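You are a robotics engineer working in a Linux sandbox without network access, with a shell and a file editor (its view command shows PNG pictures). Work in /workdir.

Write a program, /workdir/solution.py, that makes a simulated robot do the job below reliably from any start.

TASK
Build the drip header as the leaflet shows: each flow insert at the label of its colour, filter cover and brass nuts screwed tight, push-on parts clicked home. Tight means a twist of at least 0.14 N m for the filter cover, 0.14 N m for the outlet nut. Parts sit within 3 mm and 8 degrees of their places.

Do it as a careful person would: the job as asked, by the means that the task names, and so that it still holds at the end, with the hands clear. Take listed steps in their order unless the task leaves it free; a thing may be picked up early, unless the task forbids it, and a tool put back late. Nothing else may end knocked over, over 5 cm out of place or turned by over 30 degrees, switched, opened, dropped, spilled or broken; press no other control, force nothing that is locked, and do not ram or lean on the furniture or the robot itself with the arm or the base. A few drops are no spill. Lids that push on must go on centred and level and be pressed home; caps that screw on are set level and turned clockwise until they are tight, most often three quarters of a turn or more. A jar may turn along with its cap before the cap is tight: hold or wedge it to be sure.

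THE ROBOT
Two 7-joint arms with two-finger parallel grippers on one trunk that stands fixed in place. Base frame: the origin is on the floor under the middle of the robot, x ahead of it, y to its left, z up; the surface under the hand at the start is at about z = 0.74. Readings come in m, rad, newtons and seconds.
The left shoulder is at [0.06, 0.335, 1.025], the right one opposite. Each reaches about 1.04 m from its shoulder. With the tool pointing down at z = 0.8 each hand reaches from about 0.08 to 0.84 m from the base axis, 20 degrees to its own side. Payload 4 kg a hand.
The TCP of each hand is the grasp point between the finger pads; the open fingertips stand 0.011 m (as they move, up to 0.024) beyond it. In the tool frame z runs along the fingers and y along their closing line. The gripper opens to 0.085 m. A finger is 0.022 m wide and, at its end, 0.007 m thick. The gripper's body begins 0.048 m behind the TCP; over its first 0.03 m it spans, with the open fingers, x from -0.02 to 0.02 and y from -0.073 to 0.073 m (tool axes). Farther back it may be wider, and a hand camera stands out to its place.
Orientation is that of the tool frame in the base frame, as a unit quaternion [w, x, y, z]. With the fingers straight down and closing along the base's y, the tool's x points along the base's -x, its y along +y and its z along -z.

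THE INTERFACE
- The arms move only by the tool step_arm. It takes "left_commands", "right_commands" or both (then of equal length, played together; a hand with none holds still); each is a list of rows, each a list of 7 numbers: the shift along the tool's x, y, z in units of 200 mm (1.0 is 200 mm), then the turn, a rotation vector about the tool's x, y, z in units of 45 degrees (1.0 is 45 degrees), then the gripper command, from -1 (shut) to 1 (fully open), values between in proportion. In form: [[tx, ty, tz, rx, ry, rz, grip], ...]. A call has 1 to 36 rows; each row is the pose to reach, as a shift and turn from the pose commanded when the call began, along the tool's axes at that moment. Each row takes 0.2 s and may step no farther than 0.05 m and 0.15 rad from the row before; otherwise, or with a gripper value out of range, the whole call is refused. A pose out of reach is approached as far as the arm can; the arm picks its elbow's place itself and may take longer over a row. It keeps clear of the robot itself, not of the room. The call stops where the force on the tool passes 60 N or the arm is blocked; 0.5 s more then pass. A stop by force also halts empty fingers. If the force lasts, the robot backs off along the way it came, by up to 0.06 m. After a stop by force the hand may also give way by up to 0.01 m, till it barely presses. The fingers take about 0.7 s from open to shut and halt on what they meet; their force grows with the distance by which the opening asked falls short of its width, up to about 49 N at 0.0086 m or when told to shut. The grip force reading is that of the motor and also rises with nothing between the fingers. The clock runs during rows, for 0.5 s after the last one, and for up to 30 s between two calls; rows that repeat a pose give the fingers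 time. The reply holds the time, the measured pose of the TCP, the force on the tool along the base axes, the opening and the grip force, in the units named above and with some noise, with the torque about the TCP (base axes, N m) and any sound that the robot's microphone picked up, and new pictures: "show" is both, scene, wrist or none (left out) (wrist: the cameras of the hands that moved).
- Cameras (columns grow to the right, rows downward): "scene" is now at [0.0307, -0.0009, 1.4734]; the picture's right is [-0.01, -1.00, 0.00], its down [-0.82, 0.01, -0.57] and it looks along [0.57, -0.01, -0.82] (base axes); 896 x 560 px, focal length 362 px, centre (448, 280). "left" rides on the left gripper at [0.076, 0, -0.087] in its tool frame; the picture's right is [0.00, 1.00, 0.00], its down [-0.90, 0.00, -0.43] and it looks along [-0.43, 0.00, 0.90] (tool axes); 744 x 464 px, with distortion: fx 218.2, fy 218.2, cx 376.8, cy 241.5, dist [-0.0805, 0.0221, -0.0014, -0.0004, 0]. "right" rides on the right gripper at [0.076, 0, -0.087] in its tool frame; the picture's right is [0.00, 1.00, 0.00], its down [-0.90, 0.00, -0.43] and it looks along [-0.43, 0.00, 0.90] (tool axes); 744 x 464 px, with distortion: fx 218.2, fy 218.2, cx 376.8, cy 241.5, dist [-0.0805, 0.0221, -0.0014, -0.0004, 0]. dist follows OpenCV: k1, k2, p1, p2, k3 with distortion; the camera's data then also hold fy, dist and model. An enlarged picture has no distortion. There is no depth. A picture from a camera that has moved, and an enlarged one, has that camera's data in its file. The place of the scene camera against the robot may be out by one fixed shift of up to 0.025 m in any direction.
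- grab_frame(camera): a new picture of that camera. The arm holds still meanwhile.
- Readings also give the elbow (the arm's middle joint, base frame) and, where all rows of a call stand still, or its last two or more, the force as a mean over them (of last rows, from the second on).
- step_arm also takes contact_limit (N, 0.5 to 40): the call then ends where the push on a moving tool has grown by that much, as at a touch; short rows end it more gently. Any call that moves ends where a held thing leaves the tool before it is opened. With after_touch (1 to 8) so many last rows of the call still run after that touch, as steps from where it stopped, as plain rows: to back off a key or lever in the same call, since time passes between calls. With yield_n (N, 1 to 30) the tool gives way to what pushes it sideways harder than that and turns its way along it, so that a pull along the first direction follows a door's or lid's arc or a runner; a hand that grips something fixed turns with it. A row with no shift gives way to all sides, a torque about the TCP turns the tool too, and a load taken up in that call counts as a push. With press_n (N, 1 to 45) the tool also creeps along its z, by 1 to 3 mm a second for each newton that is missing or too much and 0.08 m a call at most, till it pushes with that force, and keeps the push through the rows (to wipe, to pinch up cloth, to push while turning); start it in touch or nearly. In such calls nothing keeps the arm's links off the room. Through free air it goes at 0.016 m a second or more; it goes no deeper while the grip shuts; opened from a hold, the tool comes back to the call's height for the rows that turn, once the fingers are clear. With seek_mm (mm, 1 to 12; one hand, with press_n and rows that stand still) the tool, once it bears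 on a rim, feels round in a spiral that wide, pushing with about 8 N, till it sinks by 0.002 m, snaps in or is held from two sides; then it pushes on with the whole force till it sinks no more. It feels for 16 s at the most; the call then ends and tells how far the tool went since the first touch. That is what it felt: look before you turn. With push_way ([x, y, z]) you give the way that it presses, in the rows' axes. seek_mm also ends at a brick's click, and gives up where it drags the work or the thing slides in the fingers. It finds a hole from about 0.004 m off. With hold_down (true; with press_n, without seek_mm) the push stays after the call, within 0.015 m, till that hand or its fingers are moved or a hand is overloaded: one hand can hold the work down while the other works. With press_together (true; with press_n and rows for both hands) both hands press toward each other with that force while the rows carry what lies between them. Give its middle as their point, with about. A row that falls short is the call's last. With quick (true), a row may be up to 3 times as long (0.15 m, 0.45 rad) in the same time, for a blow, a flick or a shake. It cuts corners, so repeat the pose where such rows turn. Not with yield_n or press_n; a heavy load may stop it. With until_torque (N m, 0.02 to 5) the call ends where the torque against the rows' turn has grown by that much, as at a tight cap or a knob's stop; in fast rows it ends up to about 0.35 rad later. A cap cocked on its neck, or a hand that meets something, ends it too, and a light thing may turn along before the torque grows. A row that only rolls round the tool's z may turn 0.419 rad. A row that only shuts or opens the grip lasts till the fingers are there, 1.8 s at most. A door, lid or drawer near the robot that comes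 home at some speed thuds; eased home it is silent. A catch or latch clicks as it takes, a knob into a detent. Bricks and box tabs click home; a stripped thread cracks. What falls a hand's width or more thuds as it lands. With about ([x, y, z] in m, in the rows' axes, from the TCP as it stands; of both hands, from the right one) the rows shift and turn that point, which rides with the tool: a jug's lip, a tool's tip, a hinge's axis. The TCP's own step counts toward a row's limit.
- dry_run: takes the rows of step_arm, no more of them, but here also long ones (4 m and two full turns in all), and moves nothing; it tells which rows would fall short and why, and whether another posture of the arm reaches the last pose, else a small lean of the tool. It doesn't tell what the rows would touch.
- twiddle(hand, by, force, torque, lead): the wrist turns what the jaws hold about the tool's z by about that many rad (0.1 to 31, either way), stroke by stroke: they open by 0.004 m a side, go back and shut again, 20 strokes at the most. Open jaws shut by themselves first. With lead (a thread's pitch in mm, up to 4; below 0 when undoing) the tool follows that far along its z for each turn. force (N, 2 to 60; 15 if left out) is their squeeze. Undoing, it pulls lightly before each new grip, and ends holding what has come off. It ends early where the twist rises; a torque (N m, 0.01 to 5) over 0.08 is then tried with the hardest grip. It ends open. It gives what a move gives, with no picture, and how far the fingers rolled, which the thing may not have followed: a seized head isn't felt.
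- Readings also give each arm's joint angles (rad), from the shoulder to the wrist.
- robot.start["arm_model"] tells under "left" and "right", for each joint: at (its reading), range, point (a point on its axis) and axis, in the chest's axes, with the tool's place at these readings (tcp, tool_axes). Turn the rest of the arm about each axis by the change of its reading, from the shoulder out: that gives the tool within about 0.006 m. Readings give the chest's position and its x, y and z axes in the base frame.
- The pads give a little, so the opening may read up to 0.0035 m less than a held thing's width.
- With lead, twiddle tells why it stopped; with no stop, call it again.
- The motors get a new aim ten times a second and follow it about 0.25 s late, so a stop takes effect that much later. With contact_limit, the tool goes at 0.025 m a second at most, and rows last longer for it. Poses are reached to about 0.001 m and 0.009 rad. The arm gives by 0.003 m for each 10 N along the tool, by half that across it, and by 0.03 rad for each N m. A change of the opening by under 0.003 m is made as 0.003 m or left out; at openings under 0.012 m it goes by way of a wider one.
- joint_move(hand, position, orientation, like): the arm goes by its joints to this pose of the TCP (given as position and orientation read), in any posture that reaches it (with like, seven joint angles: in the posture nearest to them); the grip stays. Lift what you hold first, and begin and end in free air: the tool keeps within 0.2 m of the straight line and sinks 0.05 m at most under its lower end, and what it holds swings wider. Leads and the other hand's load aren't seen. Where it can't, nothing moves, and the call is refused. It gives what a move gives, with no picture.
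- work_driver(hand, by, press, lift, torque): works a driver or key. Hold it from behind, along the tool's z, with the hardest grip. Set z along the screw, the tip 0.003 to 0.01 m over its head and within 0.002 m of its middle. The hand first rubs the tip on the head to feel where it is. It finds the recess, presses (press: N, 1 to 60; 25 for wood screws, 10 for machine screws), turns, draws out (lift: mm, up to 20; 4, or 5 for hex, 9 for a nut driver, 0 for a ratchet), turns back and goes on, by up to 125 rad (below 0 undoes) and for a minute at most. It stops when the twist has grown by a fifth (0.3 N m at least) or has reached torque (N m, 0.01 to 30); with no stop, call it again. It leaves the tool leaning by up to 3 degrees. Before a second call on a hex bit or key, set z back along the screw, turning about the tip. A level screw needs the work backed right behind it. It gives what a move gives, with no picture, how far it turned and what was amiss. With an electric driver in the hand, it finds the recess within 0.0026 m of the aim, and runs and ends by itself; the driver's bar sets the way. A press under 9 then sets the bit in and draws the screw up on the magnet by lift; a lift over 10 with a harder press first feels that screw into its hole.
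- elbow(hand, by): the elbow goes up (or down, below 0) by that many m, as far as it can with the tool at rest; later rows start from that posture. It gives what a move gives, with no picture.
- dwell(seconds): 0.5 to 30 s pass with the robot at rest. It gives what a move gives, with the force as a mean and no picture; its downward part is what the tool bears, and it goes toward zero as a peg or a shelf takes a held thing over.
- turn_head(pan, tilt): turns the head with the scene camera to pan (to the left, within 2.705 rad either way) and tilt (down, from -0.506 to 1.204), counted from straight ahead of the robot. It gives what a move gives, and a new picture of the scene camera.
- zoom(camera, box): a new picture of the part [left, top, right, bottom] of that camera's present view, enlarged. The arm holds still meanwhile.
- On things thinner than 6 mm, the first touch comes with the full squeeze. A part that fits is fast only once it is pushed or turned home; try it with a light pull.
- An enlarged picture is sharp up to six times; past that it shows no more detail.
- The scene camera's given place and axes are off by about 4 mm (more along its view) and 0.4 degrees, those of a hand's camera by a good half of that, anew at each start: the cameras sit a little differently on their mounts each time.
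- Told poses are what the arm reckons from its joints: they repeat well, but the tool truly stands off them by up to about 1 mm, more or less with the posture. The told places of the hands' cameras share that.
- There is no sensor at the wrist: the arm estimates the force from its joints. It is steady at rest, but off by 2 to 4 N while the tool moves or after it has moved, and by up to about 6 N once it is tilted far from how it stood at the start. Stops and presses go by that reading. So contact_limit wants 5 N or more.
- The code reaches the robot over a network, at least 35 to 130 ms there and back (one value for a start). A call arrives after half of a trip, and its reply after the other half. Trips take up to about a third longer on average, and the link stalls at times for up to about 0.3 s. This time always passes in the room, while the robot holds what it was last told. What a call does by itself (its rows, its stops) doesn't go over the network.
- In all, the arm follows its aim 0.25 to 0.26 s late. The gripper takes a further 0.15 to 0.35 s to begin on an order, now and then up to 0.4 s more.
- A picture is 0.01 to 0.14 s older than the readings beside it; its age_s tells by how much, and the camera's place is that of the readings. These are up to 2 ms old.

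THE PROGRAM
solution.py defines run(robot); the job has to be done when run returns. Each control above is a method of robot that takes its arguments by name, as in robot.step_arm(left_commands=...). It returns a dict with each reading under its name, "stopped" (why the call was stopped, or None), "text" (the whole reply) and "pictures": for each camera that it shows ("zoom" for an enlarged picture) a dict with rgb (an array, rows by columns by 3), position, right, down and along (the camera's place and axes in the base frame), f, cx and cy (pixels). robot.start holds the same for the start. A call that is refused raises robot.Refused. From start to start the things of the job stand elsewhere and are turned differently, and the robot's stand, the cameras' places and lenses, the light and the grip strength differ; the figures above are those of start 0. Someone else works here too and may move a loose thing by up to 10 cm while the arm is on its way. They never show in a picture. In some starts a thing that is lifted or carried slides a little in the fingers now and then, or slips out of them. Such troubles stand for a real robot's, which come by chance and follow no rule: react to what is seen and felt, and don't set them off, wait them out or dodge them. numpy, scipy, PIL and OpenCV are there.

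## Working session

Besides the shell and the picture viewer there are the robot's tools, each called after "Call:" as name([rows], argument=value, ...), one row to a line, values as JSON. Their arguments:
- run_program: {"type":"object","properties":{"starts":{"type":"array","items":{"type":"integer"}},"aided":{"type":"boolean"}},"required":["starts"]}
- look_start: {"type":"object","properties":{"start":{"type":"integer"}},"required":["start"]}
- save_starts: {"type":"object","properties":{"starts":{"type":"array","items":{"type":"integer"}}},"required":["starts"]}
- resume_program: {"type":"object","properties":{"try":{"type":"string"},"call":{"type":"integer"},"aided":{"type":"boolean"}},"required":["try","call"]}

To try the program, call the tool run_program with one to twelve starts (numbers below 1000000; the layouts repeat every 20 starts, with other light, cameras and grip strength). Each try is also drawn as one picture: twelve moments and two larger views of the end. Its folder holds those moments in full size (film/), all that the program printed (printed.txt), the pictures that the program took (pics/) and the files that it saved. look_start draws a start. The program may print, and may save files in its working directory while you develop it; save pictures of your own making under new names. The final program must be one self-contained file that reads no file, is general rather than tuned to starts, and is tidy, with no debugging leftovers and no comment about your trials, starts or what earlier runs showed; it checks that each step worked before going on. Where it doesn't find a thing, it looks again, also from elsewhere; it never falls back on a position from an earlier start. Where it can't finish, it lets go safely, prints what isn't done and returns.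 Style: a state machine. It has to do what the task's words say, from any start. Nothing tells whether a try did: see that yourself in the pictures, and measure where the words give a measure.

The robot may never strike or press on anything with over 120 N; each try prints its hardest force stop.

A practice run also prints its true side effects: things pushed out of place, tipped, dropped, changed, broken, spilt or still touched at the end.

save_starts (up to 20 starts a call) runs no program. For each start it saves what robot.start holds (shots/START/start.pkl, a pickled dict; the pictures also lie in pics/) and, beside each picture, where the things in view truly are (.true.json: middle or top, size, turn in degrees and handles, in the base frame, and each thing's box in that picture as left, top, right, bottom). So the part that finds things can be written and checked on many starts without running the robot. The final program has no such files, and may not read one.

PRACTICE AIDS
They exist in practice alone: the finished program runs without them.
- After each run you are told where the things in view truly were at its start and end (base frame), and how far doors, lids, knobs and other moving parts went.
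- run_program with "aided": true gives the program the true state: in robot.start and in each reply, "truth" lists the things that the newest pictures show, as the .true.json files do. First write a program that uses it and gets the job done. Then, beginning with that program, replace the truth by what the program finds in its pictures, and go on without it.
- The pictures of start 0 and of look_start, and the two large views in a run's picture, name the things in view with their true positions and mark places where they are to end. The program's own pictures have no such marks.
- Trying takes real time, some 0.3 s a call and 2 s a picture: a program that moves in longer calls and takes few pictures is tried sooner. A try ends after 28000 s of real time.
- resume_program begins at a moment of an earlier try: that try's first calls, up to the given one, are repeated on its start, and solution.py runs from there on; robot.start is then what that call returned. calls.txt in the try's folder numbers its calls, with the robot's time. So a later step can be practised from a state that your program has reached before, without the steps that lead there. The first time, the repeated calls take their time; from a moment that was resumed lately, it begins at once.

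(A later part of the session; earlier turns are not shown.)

```bash
cd /workdir && cat src/d_view.py src/e_world.py
```

```text
# ---------------------------------------------------------------- pictures

MAT_RGB = np.array([107.0, 130.0, 115.0])
# For each colour one or more clusters: middle and spread of (ln r/g, ln b/g, ln brightness).
SHADES = {
    MAT: [(-0.17, -0.12, -0.1, 0.03, 0.03, 0.2), (-0.15, -0.11, -0.6, 0.04, 0.04, 0.3)],
    WOOD: [(0.19, -0.36, 0.2, 0.04, 0.06, 0.3), (0.15, -0.4, -0.5, 0.07, 0.1, 0.4)],
    DARK: [(-0.03, 0.01, -0.85, 0.04, 0.05, 0.32)],
    HOLE: [(-0.04, 0.04, -1.5, 0.05, 0.06, 0.4)],
    DEEP: [(0.42, 0.58, -0.8, 0.1, 0.15, 0.3), (0.55, -1.0, -0.8, 0.2, 0.3, 0.5)],
    WHITE: [(-0.01, -0.04, 0.5, 0.03, 0.045, 0.16), (-0.03, -0.07, -0.05, 0.035, 0.045, 0.25)],
    GLASS: [(-0.05, -0.025, 0.15, 0.03, 0.03, 0.15), (-0.1, -0.06, 0.0, 0.025, 0.025, 0.14)],
    GREY: [(-0.04, -0.03, -0.15, 0.05, 0.06, 0.35)],
    STEEL: [(-0.14, -0.08, -0.3, 0.035, 0.04, 0.25), (-0.02, -0.02, 0.2, 0.05, 0.07, 0.35)],
    BRASS: [(0.2, -0.78, 0.05, 0.06, 0.14, 0.4), (0.35, -1.1, -0.2, 0.1, 0.25, 0.45),
            (0.08, -0.45, 0.6, 0.05, 0.16, 0.15), (0.06, -0.85, -0.45, 0.08, 0.2, 0.35)],
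    RED: [(0.93, -0.07, 0.05, 0.16, 0.07, 0.38)],
    PURPLE: [(0.41, 0.65, 0.03, 0.06, 0.1, 0.28)],
    BLUE: [(-0.43, 0.52, 0.05, 0.1, 0.11, 0.38)],
    YELLOW: [(0.13, -1.2, 0.3, 0.05, 0.26, 0.3)],
    GREEN: [(-0.65, -0.44, -0.1, 0.13, 0.09, 0.35)],
    ORANGE: [(0.63, -0.6, 0.3, 0.09, 0.18, 0.35)]}
ANY_COLOUR = -3.0


def shade(rgb):
    """The ratios of red and blue to green and the brightness against the mat's, as logarithms."""
    red, green, blue = np.moveaxis(np.log(rgb + 8.0), -1, 0)
    return np.stack([red - green, blue - green, np.maximum(np.maximum(red, green), blue) - 4.93], -1)


def likeness(shades, colour):
    """The log likelihood of the shades under this colour."""
    best = None
    for cluster in np.array(SHADES[colour], np.float32):
        misfit = np.square((shades - cluster[:3]) / cluster[3:]) @ np.ones(3, np.float32)
        value = -np.log(cluster[3:].prod() * 16.0) - 5.5 * np.log1p(misfit / 8.0)
        best = value if best is None else np.maximum(best, value)
    return best


def joined(tiles):
    """One picture from equally enlarged tiles that a camera took from one place."""
    middles = np.array([[tile["cx"], tile["cy"]] for tile in tiles])
    corners = np.round(middles.max(axis=0) - middles).astype(int)
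    height, width = tiles[0]["rgb"].shape[:2]
    rgb = np.zeros((corners[:, 1].max() + height, corners[:, 0].max() + width, 3), np.uint8)
    for tile, (left, top) in zip(tiles, corners):
        rgb[top:top + height, left:left + width] = tile["rgb"]
    return {**tiles[0], "rgb": rgb, "cx": middles[:, 0].max(), "cy": middles[:, 1].max()}


def camera_frame(picture):
    axes = np.array([picture[k] for k in ("right", "down", "along")], float).T
    return Frame(np.array(picture["position"], float), Rotation.from_matrix(axes).as_matrix())


class Camera:
    """What is known of one camera: its error on the mount, and how it sees the green mat."""

    def __init__(self):
        self.mount = Frame(np.zeros(3))
        self.mat = MAT_RGB

    def balanced(self, rgb):
        """The picture in the colours that it would have if the mat looked as usual."""
        pixels = rgb[::4, ::4].reshape(-1, 3).astype(np.float32)
        red, blue, light = shade(pixels).T
        green = (red < -0.07) & (red > -0.5) & (red + blue < -0.14) & (blue > -0.35) & (light > -0.7)
        if green.mean() > 0.2:
            self.mat = np.median(pixels[green & (light >= np.median(light[green]))], axis=0)
        return rgb * (MAT_RGB / self.mat).astype(np.float32)


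@dataclass(eq=False)
class View:
    """An enlarged picture, the camera's place as it was told, and the hand that is in the way."""
    rgb: np.ndarray
    f: float
    middle: np.ndarray
    told: Frame
    camera: Camera
    hand: list = field(default_factory=list)

    @staticmethod
    def of(picture, camera, hand=()):
        return View(camera.balanced(picture["rgb"]), picture["f"],
                    np.array([picture["cx"], picture["cy"]]) - 0.5, camera_frame(picture), camera, list(hand))

    def coarse(self, point, grain):
        """The view with pixels of about this size at the point."""
        factor = max(int(round(self.scale(point) * grain)), 1)
        height, width = np.array(self.rgb.shape[:2]) // factor
        rgb = cv2.resize(self.rgb[:height * factor, :width * factor], (int(width), int(height)),
                         interpolation=cv2.INTER_AREA)
        return replace(self, rgb=rgb, f=self.f / factor, middle=(self.middle + 0.5) / factor - 0.5)

    def cut(self, window):
        return replace(self, rgb=self.rgb[window], middle=self.middle - [window[1].start, window[0].start])

    @property
    def size(self):
        return np.array(self.rgb.shape[1::-1])

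    @property
    def eye(self):
        return self.told @ self.camera.mount

    def project(self, points):
        local = self.eye.to_local(points)
        return self.middle + self.f * local[..., :2] / np.maximum(local[..., 2:], 0.01)

    def scale(self, points):
        """Pixels to the metre at these points."""
        return self.f / np.maximum(self.eye.to_local(points)[..., 2], 0.01)

    def rays(self, pixels):
        level = (pixels - self.middle) / self.f
        return unit(np.concatenate([level, np.ones_like(level[..., :1])], -1) @ self.eye.axes.T)

    def on_level(self, pixels, z):
        """Where the pixels' rays meet this height."""
        rays = self.rays(pixels)
        return self.eye.p + rays * (z - self.eye.p[2]) / np.minimum(rays[..., 2:], -0.05)

    def shows(self, pixels, margin=0.0):
        return np.all((pixels >= margin) & (pixels <= self.size - 1 - margin), axis=-1)

    def sample(self, pixels):
        """The colours at rows of pixels."""
        return cv2.remap(self.rgb, pixels.astype(np.float32), None, cv2.INTER_LINEAR,
                         borderMode=cv2.BORDER_REPLICATE)

    def window(self, points, margin=0):
        """The rows and columns of the picture that hold these points."""
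        pixels = self.project(points)
        low = np.clip(np.floor(pixels.min(axis=0)) - margin, 0, self.size).astype(int)
        high = np.clip(np.ceil(pixels.max(axis=0)) + margin + 1, 0, self.size).astype(int)
        return np.s_[low[1]:high[1], low[0]:high[0]]

    def pixels(self, window):
        return np.moveaxis(np.mgrid[window][::-1], 0, -1).astype(float)

    def inside(self, corners):
        """Which pixels look at a level convex polygon, or at what stands on it."""
        step = 8
        rows, columns = self.rgb.shape[:2]
        points = self.on_level(self.pixels(np.s_[0:rows:step, 0:columns:step]) + step / 2.0, corners[0, 2])
        depth = cv2.resize(within(corners, points), None, fx=step, fy=step)
        return depth[:rows, :columns] > 0.005

    def outline(self, solid, window):
        """The depth and colour (-1: none) that a solid gives to a window of the picture."""
        pixels = self.pixels(window)
        depth, face = solid.cast(self.eye.p, self.rays(pixels.reshape(-1, 2)))
        colour = np.where(np.isfinite(depth), solid.shape.colours[face], -1)
        return depth.reshape(pixels.shape[:2]), colour.reshape(pixels.shape[:2])

    def draw(self, solids):
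        """The depth and colour (-1: none) that the solids give to the whole picture."""
        depths, colours = np.full(self.size[::-1], np.inf), np.full(self.size[::-1], -1)
        for solid in solids:
            window = self.window(solid.corners)
            if depths[window].size:
                depth, colour = self.outline(solid, window)
                front = depth < depths[window]
                depths[window][front], colours[window][front] = depth[front], colour[front]
        return depths, colours


# ---------------------------------------------------------------- fitting solids to edges

class Trace:
    """The visible edges of some solids, each point with the picture's edges that cross its normal."""

    def __init__(self, view, solids, others, span, spacing, near=None):
        self.view, origin = view, view.eye.p
        points, tangents, owner = self._edge_points(solids, spacing)
        keep = view.shows(view.project(points), 3.0)
        if near is not None:
            keep &= norm(points - near[0]) < near[1]
        points, tangents, owner = points[keep], tangents[keep], owner[keep]
        side = 0.3 * MM * unit(np.cross(points - origin, tangents))
        both = np.vstack([points + side, points - side]) - origin
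        depth, which, face, colour = (
            values.reshape(2, -1) for values in cast([*solids, *others, *view.hand], origin, unit(both)))
        inner, index = np.argmin(np.where(which == owner, depth, np.inf), axis=0), np.arange(len(owner))
        keep = ((depth.min(axis=0) > norm(points - origin) - 4.0 * MM) & (which[inner, index] == owner)
                & ((which[0] != which[1]) | (face[0] != face[1])))
        self.source = np.flatnonzero(keep)
        self.points = points[keep]
        self.pixels = view.project(self.points)
        along = unit(view.project(self.points + 1e-4 * tangents[keep]) - self.pixels)
        outward = view.project(self.points + side[keep] * (2 * inner[keep, None] - 1)) - self.pixels
        self.normals = along[:, ::-1] * [1.0, -1.0]
        self.normals *= np.sign(dot(self.normals, outward))[:, None]
        self.scale = view.scale(self.points)
        inside, beyond = colour[inner, index][keep], np.maximum(colour[1 - inner, index][keep], MAT)
        self.telling = inside != beyond
        self.offsets = self.strength = np.zeros((0, 1))
        if len(self.points):
            self._measure(along, inside, beyond, int(span * self.scale.mean()) + 6)

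    def _edge_points(self, solids, spacing):
        lists = [[np.zeros((0, 3)), np.zeros((0, 3)), np.zeros(0, int)]]
        for k, solid in enumerate(solids):
            if solid.exact:
                points, tangents = solid.shape.edges(solid.frame.to_local(self.view.eye.p), spacing)
                lists.append([solid.frame.to_base(points), tangents @ solid.frame.axes.T,
                              np.full(len(points), k)])
        return [np.concatenate(column) for column in zip(*lists)]

    def _measure(self, along, inside, beyond, reach):
        steps = np.arange(-reach, reach + 1)
        line = self.pixels[:, None] + steps[:, None] * self.normals[:, None]
        rgb = np.mean([self.view.sample(line + k * along[:, None]) for k in (-1.0, 0.0, 1.0)], axis=0)
        shades, own, other = shade(rgb), np.zeros(line.shape[:2]), np.zeros(line.shape[:2])
        for colour in set(inside) | set(beyond):
            own[inside == colour] = likeness(shades[inside == colour], colour)
            other[beyond == colour] = likeness(shades[beyond == colour], colour)
        within = 1.0 / (1.0 + np.exp(other - own) + np.exp(ANY_COLOUR - own))
        agreement = (within[:, :-6] + within[:, 1:-5]) * (2.0 - within[:, 5:-1] - within[:, 6:]) / 4.0
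        slope = norm(rgb[:, 2:] - rgb[:, :-2])
        before, peak, after = slope[:, 1:-3], slope[:, 2:-2], slope[:, 3:-1]
        contrast = peak ** 2 / (peak ** 2 + (6.0 + 0.06 * norm(rgb[:, 3:-3])) ** 2)
        self.strength = (contrast * np.where(self.telling[:, None], 0.1 + 0.9 * agreement, 0.2)
                         * ((peak > before) & (peak >= after) & self.view.shows(line[:, 3:-3])))
        bend = np.minimum(before - 2.0 * peak + after, -1e-6)
        self.offsets = steps[3:-3] + np.clip(0.5 * (before - after) / bend, -0.5, 0.5)

    def rates(self, twists, about):
        """How fast each point moves along its normal, in pixels, with each twist (shift, turn)."""
        motion = twists[:, None, :3] + np.cross(twists[:, None, 3:], self.points - about)
        return dot(self.view.project(self.points + 1e-3 * motion) - self.pixels, self.normals).T * 1e3

    def pull(self, moved, width):
        """Where the picture's edges near the moved points lie, and how firmly each point is held."""
        width = np.maximum(width * self.scale, 0.8)[:, None]
        weights = self.strength * np.exp(-0.5 * ((self.offsets - moved[:, None]) / width) ** 2)
        total = weights.sum(axis=1)
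        return dot(weights, self.offsets) / (total + 1e-9), np.minimum(total, 1.0)


def freedom(shifts=(), turns=()):
    """Twists from the shifts (m) and turns (rad) that are to be expected."""
    return np.array([[*v, 0.0, 0.0, 0.0] for v in shifts] + [[0.0, 0.0, 0.0, *v] for v in turns]
                    ).reshape(-1, 6)


def fit(solids, frame, twists, views, others=(), span=3.0 * MM, near=None, mount=freedom(),
        spacing=1.5 * MM, rough=0.25 * MM):
    """Moves a body of solids by the twists until its edges lie on those of the pictures.

    Twists in `mount` also move the views' camera on its mount. Gives the body's new frame and
    the share of its edges that was found.
    """
    camera, count = views[0].camera, len(twists)
    x = np.zeros(count + len(mount))
    about = near[0] if near else frame.to_base(np.mean([solid.ball[0] for solid in solids], axis=0))
    start, first_mount, found = frame, camera.mount, 0.0
    for reach in np.maximum([span, span / 3.0, MM], 2.5 * rough):
        placed = [solid.carried(frame) for solid in solids]
        traces = [Trace(view, placed, others, reach, spacing, near) for view in views]
        traces = [trace for trace in traces if len(trace.points)]
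        if sum(trace.telling.sum() for trace in traces) < 10:
            return start, 0.0
        rates = np.vstack([np.hstack([
            trace.rates(twists, about),
            -trace.rates((mount.reshape(-1, 3) @ trace.view.eye.axes.T).reshape(-1, 6),
                         trace.view.eye.p)]) for trace in traces])
        splits, step = np.cumsum([len(trace.points) for trace in traces])[:-1], np.zeros_like(x)
        for width in np.geomspace(reach / 2.0, rough, 10):
            target, hold = np.hstack([trace.pull(moved, width) for trace, moved
                                      in zip(traces, np.split(rates @ step, splits))])
            weighted = rates.T * hold / (1.5 + (width * traces[0].scale.mean()) ** 2)
            step = np.linalg.solve(weighted @ rates + np.eye(len(x)), weighted @ target - x)
        x += step
        move, slip = x[:count] @ twists, x[count:] @ mount
        frame = start.turned(move[3:], about).shifted(move[:3])
        camera.mount = first_mount @ Frame(slip[:3], turn(slip[3:]))
        found = np.mean(hold[np.concatenate([trace.telling for trace in traces])] > 0.25)
    return frame, found


# ---------------------------------------------------------------- finding things

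class Evidence:
    """What a picture shows that the known solids and the bare mat do not explain."""

    def __init__(self, view, known, mat=None):
        self.view, self.shades = view, shade(view.rgb)
        self.depth, self.expected = view.draw(known)
        hand_depth = view.draw(view.hand)[0]
< truncated lines 296-410 >
... thing.frame, twists, views, near,
                             span, spacing=(1.2 if thing.kind.leans else 2.5) * MM,
                             rough=thing.kind.rough)
    return found


def tell_ends(thing, view, others):
    """Turns the thing end for end if its dark mark says so; tells whether an end showed clearly."""
    kind, toward = thing.kind, unit(view.eye.p - thing.middle)
    marked_top, inner, outer = kind.mark
    top_shows = toward @ thing.frame.z > 0.0
    rings = thing.frame.to_base(MM * np.array([inner, outer])[:, None, None] * circle(24)
                                + kind.height * top_shows * UP)
    runs = rings.reshape(-1, 3) - view.eye.p
    hidden = cast([*others, *view.hand], view.eye.p, unit(runs))[0] < norm(runs) - 2.0 * MM
    if abs(toward @ thing.frame.z) < 0.3 or hidden.mean() > 0.3:
        return False
    middle, rim = np.median(view.sample(view.project(rings)).max(axis=-1), axis=1)
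    if (middle < 0.76 * rim) != (top_shows == marked_top):
        thing.turn_over()
    return not 0.68 * rim < middle < 0.84 * rim


def keep_ends(thing, earlier):
    """A thing that has not moved has its ends where they were known to be."""
    for other in earlier:
        if (other.sure and not thing.sure and other.kind is thing.kind
                and norm(other.middle - thing.middle) < 4.0 * MM and abs(other.frame.z @ thing.frame.z) > 0.95):
            thing.sure = True
            if other.frame.z @ thing.frame.z < 0.0:
                thing.turn_over()


class World:
    """What is known of the header, the leaflet and the loose things."""

    def __init__(self):
        self.header, self.labels = None, ()
        self.seats, self.things = [], []
        self.leaflet, self.mat = [], None

    # ------------------------------------------------------------ what stands where

    def place(self, seat):
        return self.header @ seat.foot

    def body(self):
        """The header with the parts that are on it, in its own frame."""
        return header_solids(self.labels) + [Solid(seat.kind.shape, seat.foot, False)
                                             for seat in self.seats if seat.done]

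    def fixed(self):
        return [solid.carried(self.header) for solid in self.body()] + self.leaflet

    def solids(self, without=None):
        return self.fixed() + solids_of(thing for thing in self.things if thing is not without)

    def loose(self, kind):
        return [thing for thing in self.things if thing.kind is kind]

    def seated(self, thing, seat):
        """Whether the thing stands in or on the seat, if not yet fast."""
        offset = thing.frame.p - self.place(seat).p
        return thing.kind is seat.kind and thing.lean < 10.0 and norm(offset[:2]) < 3.0 * MM and offset[2] < 0.01

    def entry(self, seat):
        """How far above its seat a part is clear of the socket and of what stands in it."""
        return max([SOCKET_DEPTH, *(other.kind.height for other in self.seats
                                    if other.done and norm(other.foot.p - seat.foot.p) < MM)])

    def wanted(self):
        """How many things of each kind lie loose."""
        return Counter([*RACKS, *(seat.kind for seat in self.seats if not seat.done)])

    def on_mat(self, point, margin=0.0):
        return within(self.mat, point) > margin

    def floor(self, point, things):
        """The height of the mat, board or rack under this point."""
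        probe = np.array([[*point[:2], TABLE_Z + 0.006]])
        for solid in [Solid(BOARD, self.header), *(thing.solid for thing in things if thing.kind in RACKS)]:
            if solid.shape.gap(solid.frame.to_local(probe))[0] < 0.0:
                return TABLE_Z + solid.shape.high[2]
        return TABLE_Z

    # ------------------------------------------------------------ the header and its surroundings

    def find_header(self, view, guess=None):
        """Finds the header in a view, near the guess or else at the largest patch of wood."""
        start = guess.p if guess else view.on_level(view.size / 2.0, TABLE_Z)
        evidence, body = Evidence(view.coarse(start, 3.0 * MM), []), header_solids(self.labels)
        if guess:
            frames = [guess]
        else:
            middles = [evidence.view.on_level(pixels.mean(axis=0), TABLE_Z)
                       for _, pixels in evidence.patches(WOOD, 0.01)[:3]]
            frames = [Frame.level(middle, yaw) @ spot(-30, -60) for middle in middles
                      for yaw in range(-40, 41, 8)]
        if not frames:
            raise Trouble("the header was not seen")
        results = [evidence.slide([[solid.carried(frame) for solid in body]], 0.05 if guess else 0.16)[0]
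                   for frame in frames]
        best = int(np.argmax([score for score, _ in results]))
        pixel = evidence.view.project(frames[best].p) + results[best][1]
        frame = Frame(evidence.view.on_level(pixel, TABLE_Z), frames[best].axes)
        twists = freedom(np.diag([0.01, 0.01, 0.02]), [0.1 * UP])
        for span in (12.0 * MM, 4.0 * MM):
            frame, found = fit(body, frame, twists, [view], span=span, spacing=3.0 * MM)
        if found < 0.4:
            raise Trouble("the header was not recognised")
        return frame

    def read_labels(self, view):
        """Notes which colour lies before which outlet."""
        face = MM * np.stack(np.meshgrid(np.linspace(-39, -23, 9), np.linspace(-23, 23, 24),
                                         [BOARD_TOP]), axis=-1).reshape(1, -1, 3)
        shares_of = []
        for y in OUTLETS_Y:
            shades = shade(view.sample(view.project((self.header @ spot(0, y)).to_base(face))))
            shares_of.append({colour: np.mean(likeness(shades, colour) > -1.5)
                              for colour in LABEL_COLOURS.values()})
        labels = max(itertools.permutations(LABEL_COLOURS.values()),
                     key=lambda order: sum(share[colour] for share, colour in zip(shares_of, order)))
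        if sorted(share[colour] for share, colour in zip(shares_of, labels))[1] < 0.15:
            raise Trouble("the labels could not be read")
        self.labels, self.seats = labels, leaflet_steps(labels)

    def find_surroundings(self, view):
        """Finds the mat's outline and puts a leaning wall where the leaflet stands."""
        self.leaflet = []
        evidence = Evidence(view.coarse(self.header.p, 2.5 * MM), self.fixed())
        green = cv2.morphologyEx(((evidence.expected < 0) & (evidence.base > 1.0)).astype(np.uint8),
                                 cv2.MORPH_OPEN, np.ones((7, 7)))
        _, labels, stats, _ = cv2.connectedComponentsWithStats(green)
        pixels = np.argwhere(labels == 1 + np.argmax(stats[1:, 4]))[:, ::-1].astype(float)
        points = self.header.to_local(evidence.view.on_level(pixels, TABLE_Z))

        def border(axis, sign):
            strips = np.round(points[:, 1 - axis] / 0.03)
            ends = [np.max(sign * points[strips == strip, axis]) for strip in np.unique(strips)]
            return sign * (np.percentile(ends, 60) - 0.015)

        self.mat = self.header.to_base(np.array([[border(0, x), border(1, y), 0.0]
                                                 for x, y in ((-1, -1), (1, -1), (1, 1), (-1, 1))]))
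        sheets = [evidence.view.on_level(pixels, TABLE_Z) for _, pixels in evidence.patches(WHITE, 0.003)]
        sheets = [points for points in sheets if self.header.to_local(points)[:, 0].min() > 0.1
                  and self.on_mat(points[np.argmin(points[:, 0])])]
        if sheets:
            points = np.vstack(sheets)

            def along_edge(yaw):
                ahead = points @ heading(yaw)
                return np.sum(ahead < ahead.min() + 0.012)

            frame = Frame.level(np.zeros(3), max(range(-40, 41, 2), key=along_edge))
            local = frame.to_local(points) / MM
            front = local[local[:, 0] < local[:, 0].min() + 80.0]
            wall = Block((0, front[:, 1].min() - 10, 0), (60, front[:, 1].max() + 10, 320), WHITE)
            foot = frame @ spot(front[:, 0].min() - 6.0, 0, TABLE_Z / MM)
            self.leaflet = [Solid(wall, foot.turned(math.radians(20.0) * foot.axes[:, 1], foot.p), False)]

    # ------------------------------------------------------------ the loose things

    def _guesses(self, evidence, kind, pixels, things):
        """The likeliest ways, unlike each other, for a thing of this kind to explain a patch."""
        view, middle = evidence.view, pixels.mean(axis=0)
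        ways = [(yaw, 0) for yaw in range(0, 180, 6)] if kind in RACKS else [
            (yaw, lean) for lean in kind.leans for yaw in (range(0, 360, 20) if lean % 180 else [0])]
        heights = [resting(kind, UP, *way, TABLE_Z).to_base(kind.middle)[2] for way in ways]
        frames = [resting(kind, view.on_level(middle, height), *way, TABLE_Z)
                  for way, height in zip(ways, heights)]
        results = evidence.slide([[Solid(kind.shape, frame)] for frame in frames],
                                 0.03 if kind in RACKS else kind.height / 2.0 + 0.006)
        scores = np.array([score for score, _ in results])
        chosen, guesses = [], []
        for k in np.argsort(-scores):
            if scores[k] > 0.7 * scores.max() and all(angle(frames[k].z, frames[j].z) > 40 for j in chosen):
                chosen.append(k)
        for k in chosen[:4]:
            centre = frames[k].to_base(kind.middle)
            pixel = view.project(centre) + results[k][1]
            floors = {TABLE_Z, self.floor(view.on_level(pixel, centre[2] + 0.016), things)}
            for floor in [TABLE_Z] if kind in RACKS else floors:
                point = view.on_level(pixel, centre[2] + floor - TABLE_Z)
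                guesses.append(Thing(kind, resting(kind, point, *ways[k], floor)))
        for rack in things if kind.leans and kind.shape.drums[0][2] < 7.0 * MM else ():
            for x in rack.kind.holes:
                peg = Thing(kind, Frame((rack.frame @ spot(x, 0)).raised(rack.kind.height - HOLE_DEPTH).p))
                if norm(view.project(peg.middle) - middle) < 0.02 * view.scale(peg.middle):
                    guesses.append(peg)
        return guesses

    def _plausibility(self, thing, things):
        """How readily a thing comes to rest like this."""
        bearers = [Solid(BOARD, self.header), *(other.solid for other in things if other.kind in RACKS)]
        if thing.kind in RACKS:
            return 1.0
        lowest = underside(thing.kind, thing.frame)
        pegged = thing.lean < 1.0 and TABLE_Z + 0.004 < lowest < TABLE_Z + 0.01
        odds = 1.0 if abs(thing.lean - thing.kind.leans[0]) < 25.0 else 0.86
        if not pegged and clearance(thing.frame.to_base(thing.kind.shape.skin), bearers) < -3.0 * MM:
            odds *= 0.7
        return odds * (0.9 if lowest > TABLE_Z + 0.01 else 1.0)

    def _best_of(self, guesses, view, evidence, things):
        """Fits rival guesses of one kind to the view; gives the best with its score."""
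        others, rated = self.fixed() + solids_of(things), []
        for guess in guesses:
            found = trace_thing(guess, [view], others)
            area, share = evidence.support(guess.solids)
            if share > 0.3:
                rated.append((area * (0.4 + found) * self._plausibility(guess, things), guess))
        if not rated:
            return 0.0, None
        score, best = max(rated, key=lambda entry: entry[0])
        best.sure = all(rival < 0.9 * score or angle(other.frame.z, best.frame.z) < 30.0
                        or (best.kind.even and angle(other.frame.z, best.frame.z) > 150.0)
                        for rival, other in rated)
        if best.kind.mark and not tell_ends(best, view, others):
            best.sure = False
        return score, best

    def _cases(self, view, evidence, kinds, things, earlier):
        """For each patch and kind of its colour: the best thing that explains it, with its score."""
        cases = []
        for colour in sorted({kind.colour for kind in kinds}):
            for area, pixels in evidence.patches(colour, 40.0 * MM * MM):
                rivals = []
                for kind in kinds:
                    face = 0.004 if kind in RACKS else kind.width * min(kind.width, kind.height)
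                    if kind.colour == colour and 0.2 * face < area < 12.0 * face:
                        guesses = self._guesses(evidence, kind, pixels, things) + [
                            replace(thing) for thing in earlier if thing.kind is kind and
                            norm(pixels - evidence.view.project(thing.middle)).min() < 30.0]
                        rivals += [(evidence.support(guess.solids)[0], guess) for guess in guesses]
                most = max([area for area, _ in rivals], default=0.0)
                for kind in kinds:
                    guesses = [guess for area, guess in rivals if guess.kind is kind and area > 0.5 * abs(most)]
                    cases.append(self._best_of(guesses, view, evidence, things))
        for thing in earlier:
            score, same = self._best_of([replace(thing)] * (thing.kind in kinds), view, evidence, things)
            if same:
                same.sure = same.sure and bool(thing.sure or thing.kind.mark)
                cases.append((0.97 * score, same))
        return sorted([case for case in cases if case[1]], key=lambda case: -case[0])

    def update(self, view, afresh=False):
        """Brings the things that the view shows up to date; gives the evidence that is left."""
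        def shown(thing):
            skin = thing.frame.to_base(thing.kind.shape.skin)
            return view.shows(view.project(skin), 4.0).mean() > 0.9

        earlier = [thing for thing in self.things if afresh or (thing.kind not in RACKS and shown(thing))]
        things = [thing for thing in self.things if thing not in earlier]
        evidence = Evidence(view.coarse(view.on_level(view.size / 2.0, TABLE_Z), 1.0 * MM),
                            self.fixed() + solids_of(things), self.mat)

        def missing():
            return self.wanted() - Counter(thing.kind for thing in things)

        for racks in (True, False, False):
            kinds, count = [kind for kind in missing() if (kind in RACKS) == racks], len(things)
            for _, thing in self._cases(view, evidence, kinds, things, earlier):
                if missing()[thing.kind] and evidence.support(thing.solids)[1] > 0.3:
                    thing.seen_in = view
                    keep_ends(thing, earlier)
                    things.append(thing)
                    evidence.add(thing.solids)
            if not racks and len(things) == count:
                break
        for thing in earlier:
            if missing()[thing.kind] and evidence.hides(thing.solid) and not any(
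                    norm(other.middle - thing.middle) < 0.012 for other in things):
                things.append(thing)
        self.things = things
        return evidence
```

```bash
cd /workdir && sed -n 1,132p src/e_world.py
```

```text
# ---------------------------------------------------------------- finding things

class Evidence:
    """What a picture shows that the known solids and the bare mat do not explain."""

    def __init__(self, view, known, mat=None):
        self.view, self.shades = view, shade(view.rgb)
        self.depth, self.expected = view.draw(known)
        hand_depth = view.draw(view.hand)[0]
        self.open = cv2.dilate(np.isfinite(hand_depth).astype(np.uint8), np.ones((3, 3))) == 0
        if mat is not None:
            self.open &= view.inside(mat)
        self.base = np.zeros(self.depth.shape, np.float32)
        self._expect(np.s_[:, :])

    def _expect(self, window):
        expected = np.maximum(self.expected[window], MAT)
        for colour in np.unique(expected):
            here = expected == colour
            self.base[window][here] = np.maximum(likeness(self.shades[window][here], colour), ANY_COLOUR)

    def add(self, solids):
        """Counts the solids among the known ones."""
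        window = self.view.window(solids[0].corners)
        if self.depth[window].size:
            depth, colour = self.view.cut(window).draw(solids)
            front = depth < self.depth[window]
            self.depth[window][front], self.expected[window][front] = depth[front], colour[front]
            self._expect(window)

    def gain(self, colour, window):
        """For each pixel, from -1 to 1: how much better this colour explains it."""
        own, base = np.maximum(likeness(self.shades[window], colour), ANY_COLOUR), self.base[window]
        gain = np.tanh((own - base) / 3.0) - 0.4 * np.exp(ANY_COLOUR - np.maximum(own, base))
        return (gain * self.open[window]).astype(np.float32)

    def support(self, solids):
        """The area (m2) that speaks for the solids, and that area as a share of what shows of them."""
        window = self.view.window(solids[0].corners)
        if not self.depth[window].size:
            return 0.0, 0.0
        depth, colours = self.view.cut(window).draw(solids)
        seen = (depth < self.depth[window] + 2.0 * MM) & self.open[window]
        total = sum(self.gain(colour, window)[seen & (colours == colour)].sum()
                    for colour in np.unique(colours[seen & (colours >= 0)]))
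        area = total / self.view.scale(solids[0].ball[0]) ** 2
        return area, total / max(np.sum(seen & (colours >= 0)), 0.6 * np.sum(colours >= 0), 1)

    def hides(self, solid):
        """Whether known solids or the hand hide most of this solid."""
        window = self.view.window(solid.corners)
        if not self.depth[window].size:
            return True
        depth, colours = self.view.outline(solid, window)
        return np.sum((depth < self.depth[window]) & self.open[window]) < 0.5 * np.sum(colours >= 0)

    def strange(self, point, radius):
        """The unexplained area (m2) round a point on the mat."""
        window = self.view.window(point + radius * circle(8))
        if not self.depth[window].size:
            return 0.0
        odd = (self.base[window] < -1.0) & self.open[window] & (self.expected[window] < 0)
        odd = cv2.morphologyEx(odd.astype(np.uint8), cv2.MORPH_OPEN, np.ones((7, 7)))
        return odd.sum() / self.view.scale(point) ** 2

    def patches(self, colour, least):
        """The unexplained patches of a colour with this area (m2) or more: (area, pixels)."""
        odd = self.open & (self.base < 0.5)
        mask = np.zeros(odd.shape, np.uint8)
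        mask[odd] = likeness(self.shades[odd], colour) > np.maximum(self.base[odd] + 2.0, -1.5)
        mask = cv2.morphologyEx(mask, cv2.MORPH_CLOSE, np.ones((2, 2)))
        mask = cv2.morphologyEx(mask, cv2.MORPH_OPEN, np.ones((4, 4)))
        _, labels, stats, middles = cv2.connectedComponentsWithStats(mask)
        areas = stats[:, 4] / self.view.scale(self.view.on_level(middles, TABLE_Z + 0.02)) ** 2
        found = []
        for k in np.flatnonzero(areas[1:] >= least) + 1:
            left, top, width, height = stats[k, :4]
            rows, columns = np.nonzero(labels[top:top + height, left:left + width] == k)
            found.append((areas[k], np.column_stack([columns + left, rows + top]).astype(float)))
        return sorted(found, key=lambda patch: -patch[0])

    def slide(self, bodies, reach):
        """For each body (a list of solids): the best shift in the picture, with its score."""
        corners = np.vstack([solid.corners for body in bodies for solid in body])
        reach = int(reach * self.view.scale(corners.mean(axis=0))) + 1
        window = self.view.window(corners)
        rows, columns = window
        if not self.depth[window].size:
            return [(-np.inf, np.zeros(2))] * len(bodies)
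        wide = self.view.window(corners, reach)
        margins = ((reach - rows.start + wide[0].start, reach + rows.stop - wide[0].stop),
                   (reach - columns.start + wide[1].start, reach + columns.stop - wide[1].stop))
        gains, results, patch = {}, [], self.view.cut(window)
        for body in bodies:
            colours, scores = patch.draw(body)[1], np.zeros((2 * reach + 1,) * 2, np.float32)
            for colour in np.unique(colours[colours >= 0]):
                if colour not in gains:
                    gains[colour] = np.pad(self.gain(colour, wide), margins)
                scores += cv2.matchTemplate(gains[colour], (colours == colour).astype(np.float32),
                                            cv2.TM_CCORR)
            _, best, _, place = cv2.minMaxLoc(scores)
            results.append((best, np.array(place) - float(reach)))
        return results


def solids_of(things):
    return [solid for thing in things for solid in thing.solids]


def thing_freedom(thing):
    """The ways in which a resting thing may be off its guessed place."""
    shifts = [(4 * MM, 0, 0), (0, 4 * MM, 0)]
    if not thing.kind.leans:
        return freedom(shifts, [0.1 * UP])
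    if thing.lean < 1.0 or thing.lean > 179.0:
        return freedom([*shifts, 0.3 * MM * UP])
    return freedom([*shifts, 0.7 * MM * UP], [0.15 * UP, 0.04 * unit(np.cross(UP, thing.frame.z))])


def trace_thing(thing, views, others, span=3.0 * MM, twists=None):
    """Fits the thing to the edges in the views; gives the share of its edges that was found."""
    twists = thing_freedom(thing) if twists is None else twists
    near = [solid for solid in others if norm(solid.ball[0] - thing.middle) < solid.ball[1] + 0.15]
    thing.frame, found = fit(thing.kind.solids, thing.frame, twists, views, near,
                             span, spacing=(1.2 if thing.kind.leans else 2.5) * MM,
                             rough=thing.kind.rough)
    return found


def tell_ends(thing, view, others):
```

```bash
cd /workdir && cat src/f_hand.py src/g_arm.py
```

```text
# ---------------------------------------------------------------- the hand and the room that it needs

FULL_OPENING = 0.085
PAD_HALF_WIDTH, PAD_LENGTH = 0.011, 0.0375
FINGER_GAP = 4.0 * MM
# Half width, inner and outer face, and back and front from the fingertip, of a finger's pieces (mm).
FINGER_PIECES = ((11, 0, 7, -38, 0), (11, 5, 14, -40, -6), (15, 2, 18, -48, -33),
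                 (15, 2, 33, -60, -41), (19, -2, 40, -80, -58), (20, -8, 46, -104, -78))
BODY_BLOCKS = [Block(*corners, DARK) for corners in (
    ((-20, -42, -100), (20, 42, -46)),       # palm
    ((-40, -40, -260), (40, 40, -97)),       # wrist
    ((-65, -65, -370), (65, 65, -250)),      # wrist joint
    ((62, -18, -116), (91, 18, -79)),        # camera
    ((85, -18, -110), (102, 18, -86)),
    ((-56, -20, -116), (-32, 20, -78)),      # block opposite the camera
    ((35, -52, -162), (82, 52, -136)))]      # housing above the camera


def fingertip(opening):
    """How far beyond the TCP the fingertips stand; they swing on links of 57 mm."""
    swing = opening / 2.0 / 0.05715 - 0.094
    return 0.05715 * math.sqrt(1.0 - swing * swing) - 0.0324


def finger_blocks(opening, tip):
    """Blocks round the pads, fingers and links, in the tool frame; the two pads come first."""
    blocks = []
    for half, inner, outer, back, front in FINGER_PIECES:
        y0, y1 = opening / MM / 2.0 + inner, min(opening / MM / 2.0 + outer, 76.0)
        z0, z1 = tip / MM + back, tip / MM + front
        blocks += [Block((-half, y0, z0), (half, y1, z1), DARK), Block((-half, -y1, z0), (half, -y0, z1), DARK)]
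    return blocks


@lru_cache
def hand_points(width, gap=FINGER_GAP):
    """Points on the hand, open by this gap beside a thing of this width; the fingertips come first."""
    fingers = finger_blocks(min(width + 2.0 * gap, FULL_OPENING), fingertip(width))
    spacings = [0.0056] * 2 + [0.0075] * 2 + [0.012] * 4 + [0.022] * 4 + [0.014, 0.04, 0.07, 0.013, 0.013, 0.025, 0.03]
    margins = [0.0] * 13 + [0.006] * 6
    return np.vstack([box_points(block.low - margin, block.high + margin, spacing)
                      for block, spacing, margin in zip(fingers + BODY_BLOCKS, spacings, margins)])


class Terrain:
    """The height of all that stands on the table, on a millimetre grid."""
    CORNER, CELLS = np.array([0.1, -0.7]), np.array([1050, 1400])

    def __init__(self, solids):
        heights = np.full(self.CELLS, TABLE_Z, np.float32)
        for solid in solids:
            cells = self.cells(solid.corners)
            window = tuple(slice(low, high + 1) for low, high in zip(cells.min(axis=0), cells.max(axis=0)))
            ground = self.places(window)
            origin = solid.ball[0] + 50.0 * UP
            rays = unit(ground.reshape(-1, 3) - origin)
            tops = origin[2] + rays[:, 2] * solid.cast(origin, rays)[0]
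            heights[window] = np.maximum(heights[window], tops.reshape(ground.shape[:2]))
        self.maps = {0: heights}

    def cells(self, points):
        return np.clip(((points[..., :2] - self.CORNER) / MM + 0.5).astype(np.int32), 0, self.CELLS - 1)

    def places(self, window):
        xy = self.CORNER + MM * np.moveaxis(np.mgrid[window], 0, -1)
        return np.concatenate([xy, np.full_like(xy[..., :1], TABLE_Z)], axis=-1)

    def height(self, points, berth=0):
        """The greatest height within this many millimetres of each point."""
        if berth not in self.maps:
            shape = cv2.MORPH_ELLIPSE if berth < 8 else cv2.MORPH_RECT
            self.maps[berth] = cv2.dilate(self.maps[0], cv2.getStructuringElement(shape, (2 * berth + 1,) * 2))
        cells = self.cells(points)
        return self.maps[berth][cells[..., 0], cells[..., 1]]

    def headroom(self, p, axes, points, berth):
        """For each of these tool poses: how far the points that ride with it are above the terrain."""
        rooms = [np.zeros(0)]
        for first in range(0, len(p), 100):
            placed = p[first:first + 100, None] + points @ axes[first:first + 100].transpose(0, 2, 1)
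            rooms.append(np.min(placed[..., 2] - self.height(placed, berth), axis=1))
        return np.concatenate(rooms)

    def room(self, poses, points, berth):
        return self.headroom(np.array([pose.p for pose in poses]), np.array([pose.axes for pose in poses]),
                             points, berth)

    def free_spots(self, mat, wishes):
        """Open places on the mat, one near each of the wished ones."""
        window = np.s_[0:self.CELLS[0]:5, 0:self.CELLS[1]:5]
        places = self.places(window)
        bare = (self.height(places, 3) < TABLE_Z + MM) & (within(mat, places) > 0.03)
        room = 5.0 * MM * cv2.distanceTransform(bare.astype(np.uint8), cv2.DIST_L2, 5)
        spots = []
        for wish in wishes:
            merit = 3.0 * np.minimum(room, 0.075) - norm(places[..., :2] - wish[:2]) - (room < 0.04)
            best = places[np.unravel_index(np.argmax(merit), merit.shape)]
            if all(norm(best - other) > 0.04 for other in spots):
                spots.append(best)
        return spots


# ---------------------------------------------------------------- the robot

ROW_SHIFT, ROW_TURN = 0.04, 7.5


class Link:
    """The robot's controls, with the latest readings and the sounds heard."""

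    def __init__(self, robot):
        self.robot, self.last, self.sounds = robot, robot.start, ""

    def call(self, control, **arguments):
        try:
            reply = getattr(self.robot, control)(**arguments)
        except self.robot.Refused as refusal:
            raise Trouble(f"{control} was refused: {refusal}") from refusal
        if "left_position" in reply:
            self.last = reply
        self.sounds += str(reply.get("heard") or "")
        return reply

    def zoom(self, camera, left, top, width):
        """An enlarged picture of a part of the camera's view, this many pixels wide."""
        rows, columns = self.robot.start["pictures"][camera]["rgb"].shape[:2]
        height = round(width * rows / columns)
        left, top = int(np.clip(left, 0, columns - width)), int(np.clip(top, 0, rows - height))
        return self.call("zoom", camera=camera, box=[left, top, left + width, top + height])["pictures"]["zoom"]


def between(start, end, shift=ROW_SHIFT, turning=ROW_TURN):
    """Poses on the straight way to the end, at most this far apart."""
    rotation = Rotation.from_matrix(end.axes @ start.axes.T).as_rotvec()
    count = int(max(norm(end.p - start.p) / shift, math.degrees(norm(rotation)) / turning)) + 1
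    return [Frame(start.p + share * (end.p - start.p), turn(share * rotation) @ start.axes)
            for share in np.arange(1, count + 1) / count]


def askew(first, second):
    """The angle between the axes of two frames, in degrees."""
    return np.degrees(np.arccos(np.clip((np.sum(first * second, axis=(-1, -2)) - 1.0) / 2.0, -1.0, 1.0)))


class Arm:
    """Moves one arm, knows which poses suit it, and takes pictures with its camera."""

    def __init__(self, link, name):
        self.link, self.name, self.side = link, name, 1.0 if name == "left" else -1.0
        start = link.robot.start
        joints = np.array(start["arm_model"][name]["point"])
        self.shoulder = joints[1] + start["chest position"]
        self.upper, self.fore = norm(joints[3] - joints[1]), norm(joints[5] - joints[3])
        self.hand = norm(start["arm_model"][name]["tcp"] - joints[5])
        self.offset = np.zeros(3)       # by how much the told places are off
        self.grip, self.aim = self.width, self.pose
        self.camera = Camera()
        self.lens = self.pose.inverse @ camera_frame(start["pictures"][name])
        self.parked = False

    def reading(self, what):
        return self.link.last[f"{self.name}_{what}"]

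    @property
    def width(self):
        return self.reading("gripper_width")

    @property
    def pose(self):
        w, x, y, z = self.reading("orientation")
        return Frame(self.reading("position") - self.offset, Rotation.from_quat([x, y, z, w]).as_matrix())

    # ------------------------------------------------------------ what suits the arm

    def _posture(self, p, z):
        """With the elbow up: the wrist's place, the elbow's hinge and the forearm's direction."""
        wrist = p - self.hand * z
        reach, out = norm(wrist - self.shoulder), unit(wrist - self.shoulder)
        hinge = unit(np.cross(UP, out))
        along = (self.upper ** 2 - self.fore ** 2 + reach ** 2) / (2.0 * reach)
        rise = np.sqrt(np.maximum(self.upper ** 2 - along ** 2, 0.0))
        return wrist, hinge, unit((reach - along)[..., None] * out - rise[..., None] * np.cross(out, hinge))

    def strain(self, p, axes):
        """How near the poses are to the arm's limits: up to 1 suits it well."""
        wrist, hinge, forearm = self._posture(p, axes[..., 2])
        reach, bend = norm(wrist - self.shoulder), angle(forearm, axes[..., 2])
        bend_axis = unit(np.cross(forearm, axes[..., 2]))
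        return 1.0 + np.max([(reach - (self.upper + self.fore - 0.012)) / 0.06,
                             (0.33 - reach) / 0.15,
                             (bend - 102.0) / 60.0,
                             (28.0 - bend) / 60.0,
                             (angle(bend_axis, hinge) - 80.0) / 100.0,
                             (40.0 - angle(bend_axis, axes[..., 1])) / 120.0,
                             (0.25 - wrist[..., 0]) / 0.25,
                             (-self.side * bearing(wrist - self.shoulder) - 55.0) / 60.0,
                             (np.abs(wrist[..., 1]) - 0.58) / 0.25], axis=0)

    def most_strain(self, poses):
        return self.strain(np.array([pose.p for pose in poses]), np.array([pose.axes for pose in poses])).max()

    def _polar(self, pose):
        """The wrist's distance and bearing from the shoulder, the tool's height, direction and roll."""
        wrist, _, forearm = self._posture(pose.p, pose.z)
        out, bend_axis = wrist - self.shoulder, unit(np.cross(forearm, pose.z))
        roll = math.atan2(-bend_axis @ pose.axes[:, 0], bend_axis @ pose.axes[:, 1]) % (2.0 * np.pi)
        return np.array([norm(out[:2]), bearing(out), pose.p[2],
                         *(pose.z @ Frame.level(UP, bearing(out)).axes), roll])

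    def _from_polar(self, polar):
        z = unit(Frame.level(UP, polar[1]).axes @ polar[3:6])
        p = np.array([*(self.shoulder + polar[0] * heading(polar[1]) + self.hand * z)[:2], polar[2]])
        y = turn(-polar[6] * z) @ unit(np.cross(self._posture(p, z)[2], z))
        return Frame(p, np.column_stack([np.cross(y, z), y, z]))

    def _sweep(self, stations):
        """Close poses round the shoulder, which never wind the wrist past its stop."""
        poses = [self._from_polar(stations[0])]
        for start, end in zip(stations, stations[1:]):
            for share in np.linspace(0.0, 1.0, 161)[1:]:
                pose = self._from_polar(start + share * (end - start))
                if share == 1.0 or norm(pose.p - poses[-1].p) > 0.022 or askew(pose.axes, poses[-1].axes) > 5.0:
                    poses.append(pose)
        return poses

    def route(self, goal, terrain, points):
        """Poses from here to the goal that keep the points that ride with the tool above the terrain."""
        first, last = self._polar(self.pose), self._polar(goal)
        drawn_in = [np.array([np.clip(end[0] - 0.08, 0.42, 0.6), *end[1:]]) for end in (first, last)]
        upright = [np.array([0.52, *end[1:3], 0.0, 0.0, -1.0, np.clip(end[6], 1.0, 5.3)]) for end in (first, last)]
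        routes = []
        for via in ([], drawn_in, upright):
            poses = self._sweep([first, *via, last])
            lowest = np.array([pose.to_base(points)[:, 2].min() for pose in poses])
            lift = np.maximum(0.015 - terrain.room(poses, points, 15), TABLE_Z + 0.035 - lowest)
            heights = np.pad(np.array([pose.p[2] for pose in poses]) + np.maximum(lift, 0.0), 1, "edge")
            heights = np.max([heights[:-2], heights[1:-1], heights[2:]], axis=0)
            heights = np.minimum(np.maximum.accumulate(heights), np.maximum.accumulate(heights[::-1])[::-1])
            routes.append([pose.raised(height - pose.p[2]) for pose, height in zip(poses, heights)])
            if self.most_strain(routes[-1]) < 1.12:
                return routes[-1]
        return min(routes, key=self.most_strain)

    # ------------------------------------------------------------ moving

    def send(self, poses, grips=None, **options):
        """One call with a row for each pose."""
        rows = [[*(self.aim.to_local(pose.p) / 0.2),
                 *(Rotation.from_matrix(self.aim.axes.T @ pose.axes).as_rotvec() / (np.pi / 4.0)),
                 float(np.clip(2.0 * grip / FULL_OPENING - 1.0, -1.0, 1.0))]
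                for pose, grip in zip(poses, grips or [self.grip] * len(poses))]
        reply = self.link.call("step_arm", **{f"{self.name}_commands": rows}, **options)
        self.parked = False
        if "out of reach" in reply["text"]:
            self.aim = self.pose
            raise Trouble(f"the {self.name} arm did not reach its pose")
        self.aim = self.pose if reply["stopped"] or "press_n" in options else poses[-1]
        return reply

    def follow(self, poses):
        """Goes through the poses, in as many rows as it takes."""
        rows = [row for start, end in zip([self.aim, *poses], poses) for row in between(start, end)]
        while rows:
            count = min(len(rows), 36)
            while askew(self.aim.axes, np.array([row.axes for row in rows[:count]])).max() > 165.0:
                count -= 1
            stopped = self.send(rows[:count])["stopped"]
            if stopped:
                raise Trouble(f"the {self.name} arm was stopped: {stopped}")
            rows = rows[count:]

    def go(self, goal, way=(), tolerance=0.3 * MM):
        """Goes along the way to the goal and takes out what error is left."""
        self.follow([*way, goal, goal])
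        for _ in range(3):
            if norm(self.pose.p - goal.p) < tolerance and askew(self.pose.axes, goal.axes) < 0.3 + tolerance / MM / 4:
                break
            self.aim = self.pose
            self.follow([goal, goal])

    def travel(self, goal, terrain, points, tolerance=2.0 * MM):
        """Goes over the terrain to the goal."""
        way = self.route(goal, terrain, points)
        self.go(goal, [way[0], *way, way[-1]], tolerance)

    def feel(self, goal, limit=6.0):
        """Goes slowly toward the goal until the tool touches; tells whether it did."""
        return bool(self.send(between(self.aim, goal, max(3.0 * MM, norm(goal.p - self.aim.p) / 30.0)),
                              contact_limit=limit)["stopped"])

    def press_down(self, force, rows=8, **options):
        return self.send([self.aim] * rows, press_n=force, push_way=list(-self.aim.axes[2]), **options)

    def ease_off(self):
        """Takes back a push, which would otherwise stay in the commanded pose."""
        self.press_down(2.0, rows=10)

        self.grip = opening
        self.send([self.aim])

    @property
    def rest_pose(self):
        return tool_pose(np.array([0.34, 0.5 * self.side, 1.02]), 110.0 * self.side, 0.0)

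    def unwind(self):
        """Goes by the joints to the rest pose, with the elbow up and the wrist in mid range."""
        x, y, z, w = Rotation.from_matrix(self.rest_pose.axes).as_quat()
        self.link.call("joint_move", hand=self.name, position=list(self.rest_pose.p),
                       orientation=[w, x, y, z], like=[-0.5, 0.1, 0.0, 1.6, 0.0, 1.4, 1.7])
        self.aim, self.parked = self.pose, True

    # ------------------------------------------------------------ looking

    def viewpoint(self, point, distance, spin, tilt):
        """The pose from which the camera sees the point well clear of the fingers."""
        axes = tool_pose(point, bearing(point - self.shoulder) + spin, tilt).axes
        return Frame(point - axes @ (self.lens.p + distance * leaning(180.0, 15.0)), axes)

    def look(self, point, breadth):
        """A view about this broad round the point."""
        picture = self.link.robot.start["pictures"][self.name]
        x, y, z = (self.pose @ self.lens).to_local(point)
        rows, columns = picture["rgb"].shape[:2]
        width = int(np.clip(picture["f"] * breadth / z, columns / 5.0, columns / 1.7))
        zoomed = self.link.zoom(self.name, picture["cx"] + picture["f"] * x / z - width / 2.0,
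                                picture["cy"] + picture["f"] * y / z - width * rows / columns / 2.0, width)
        hand = [Solid(block, self.pose, False)
                for block in finger_blocks(self.width, fingertip(self.width)) + BODY_BLOCKS[:1]]
        return View.of({**zoomed, "position": zoomed["position"] - self.offset}, self.camera, hand)


def tool_pose(p, yaw, tilt):
    """At no yaw the camera is toward the robot; a tilt lifts the camera's side."""
    return Frame.level(p, yaw) @ Frame(np.zeros(3), turn([0.0, math.radians(180.0 + tilt), 0.0]))
```

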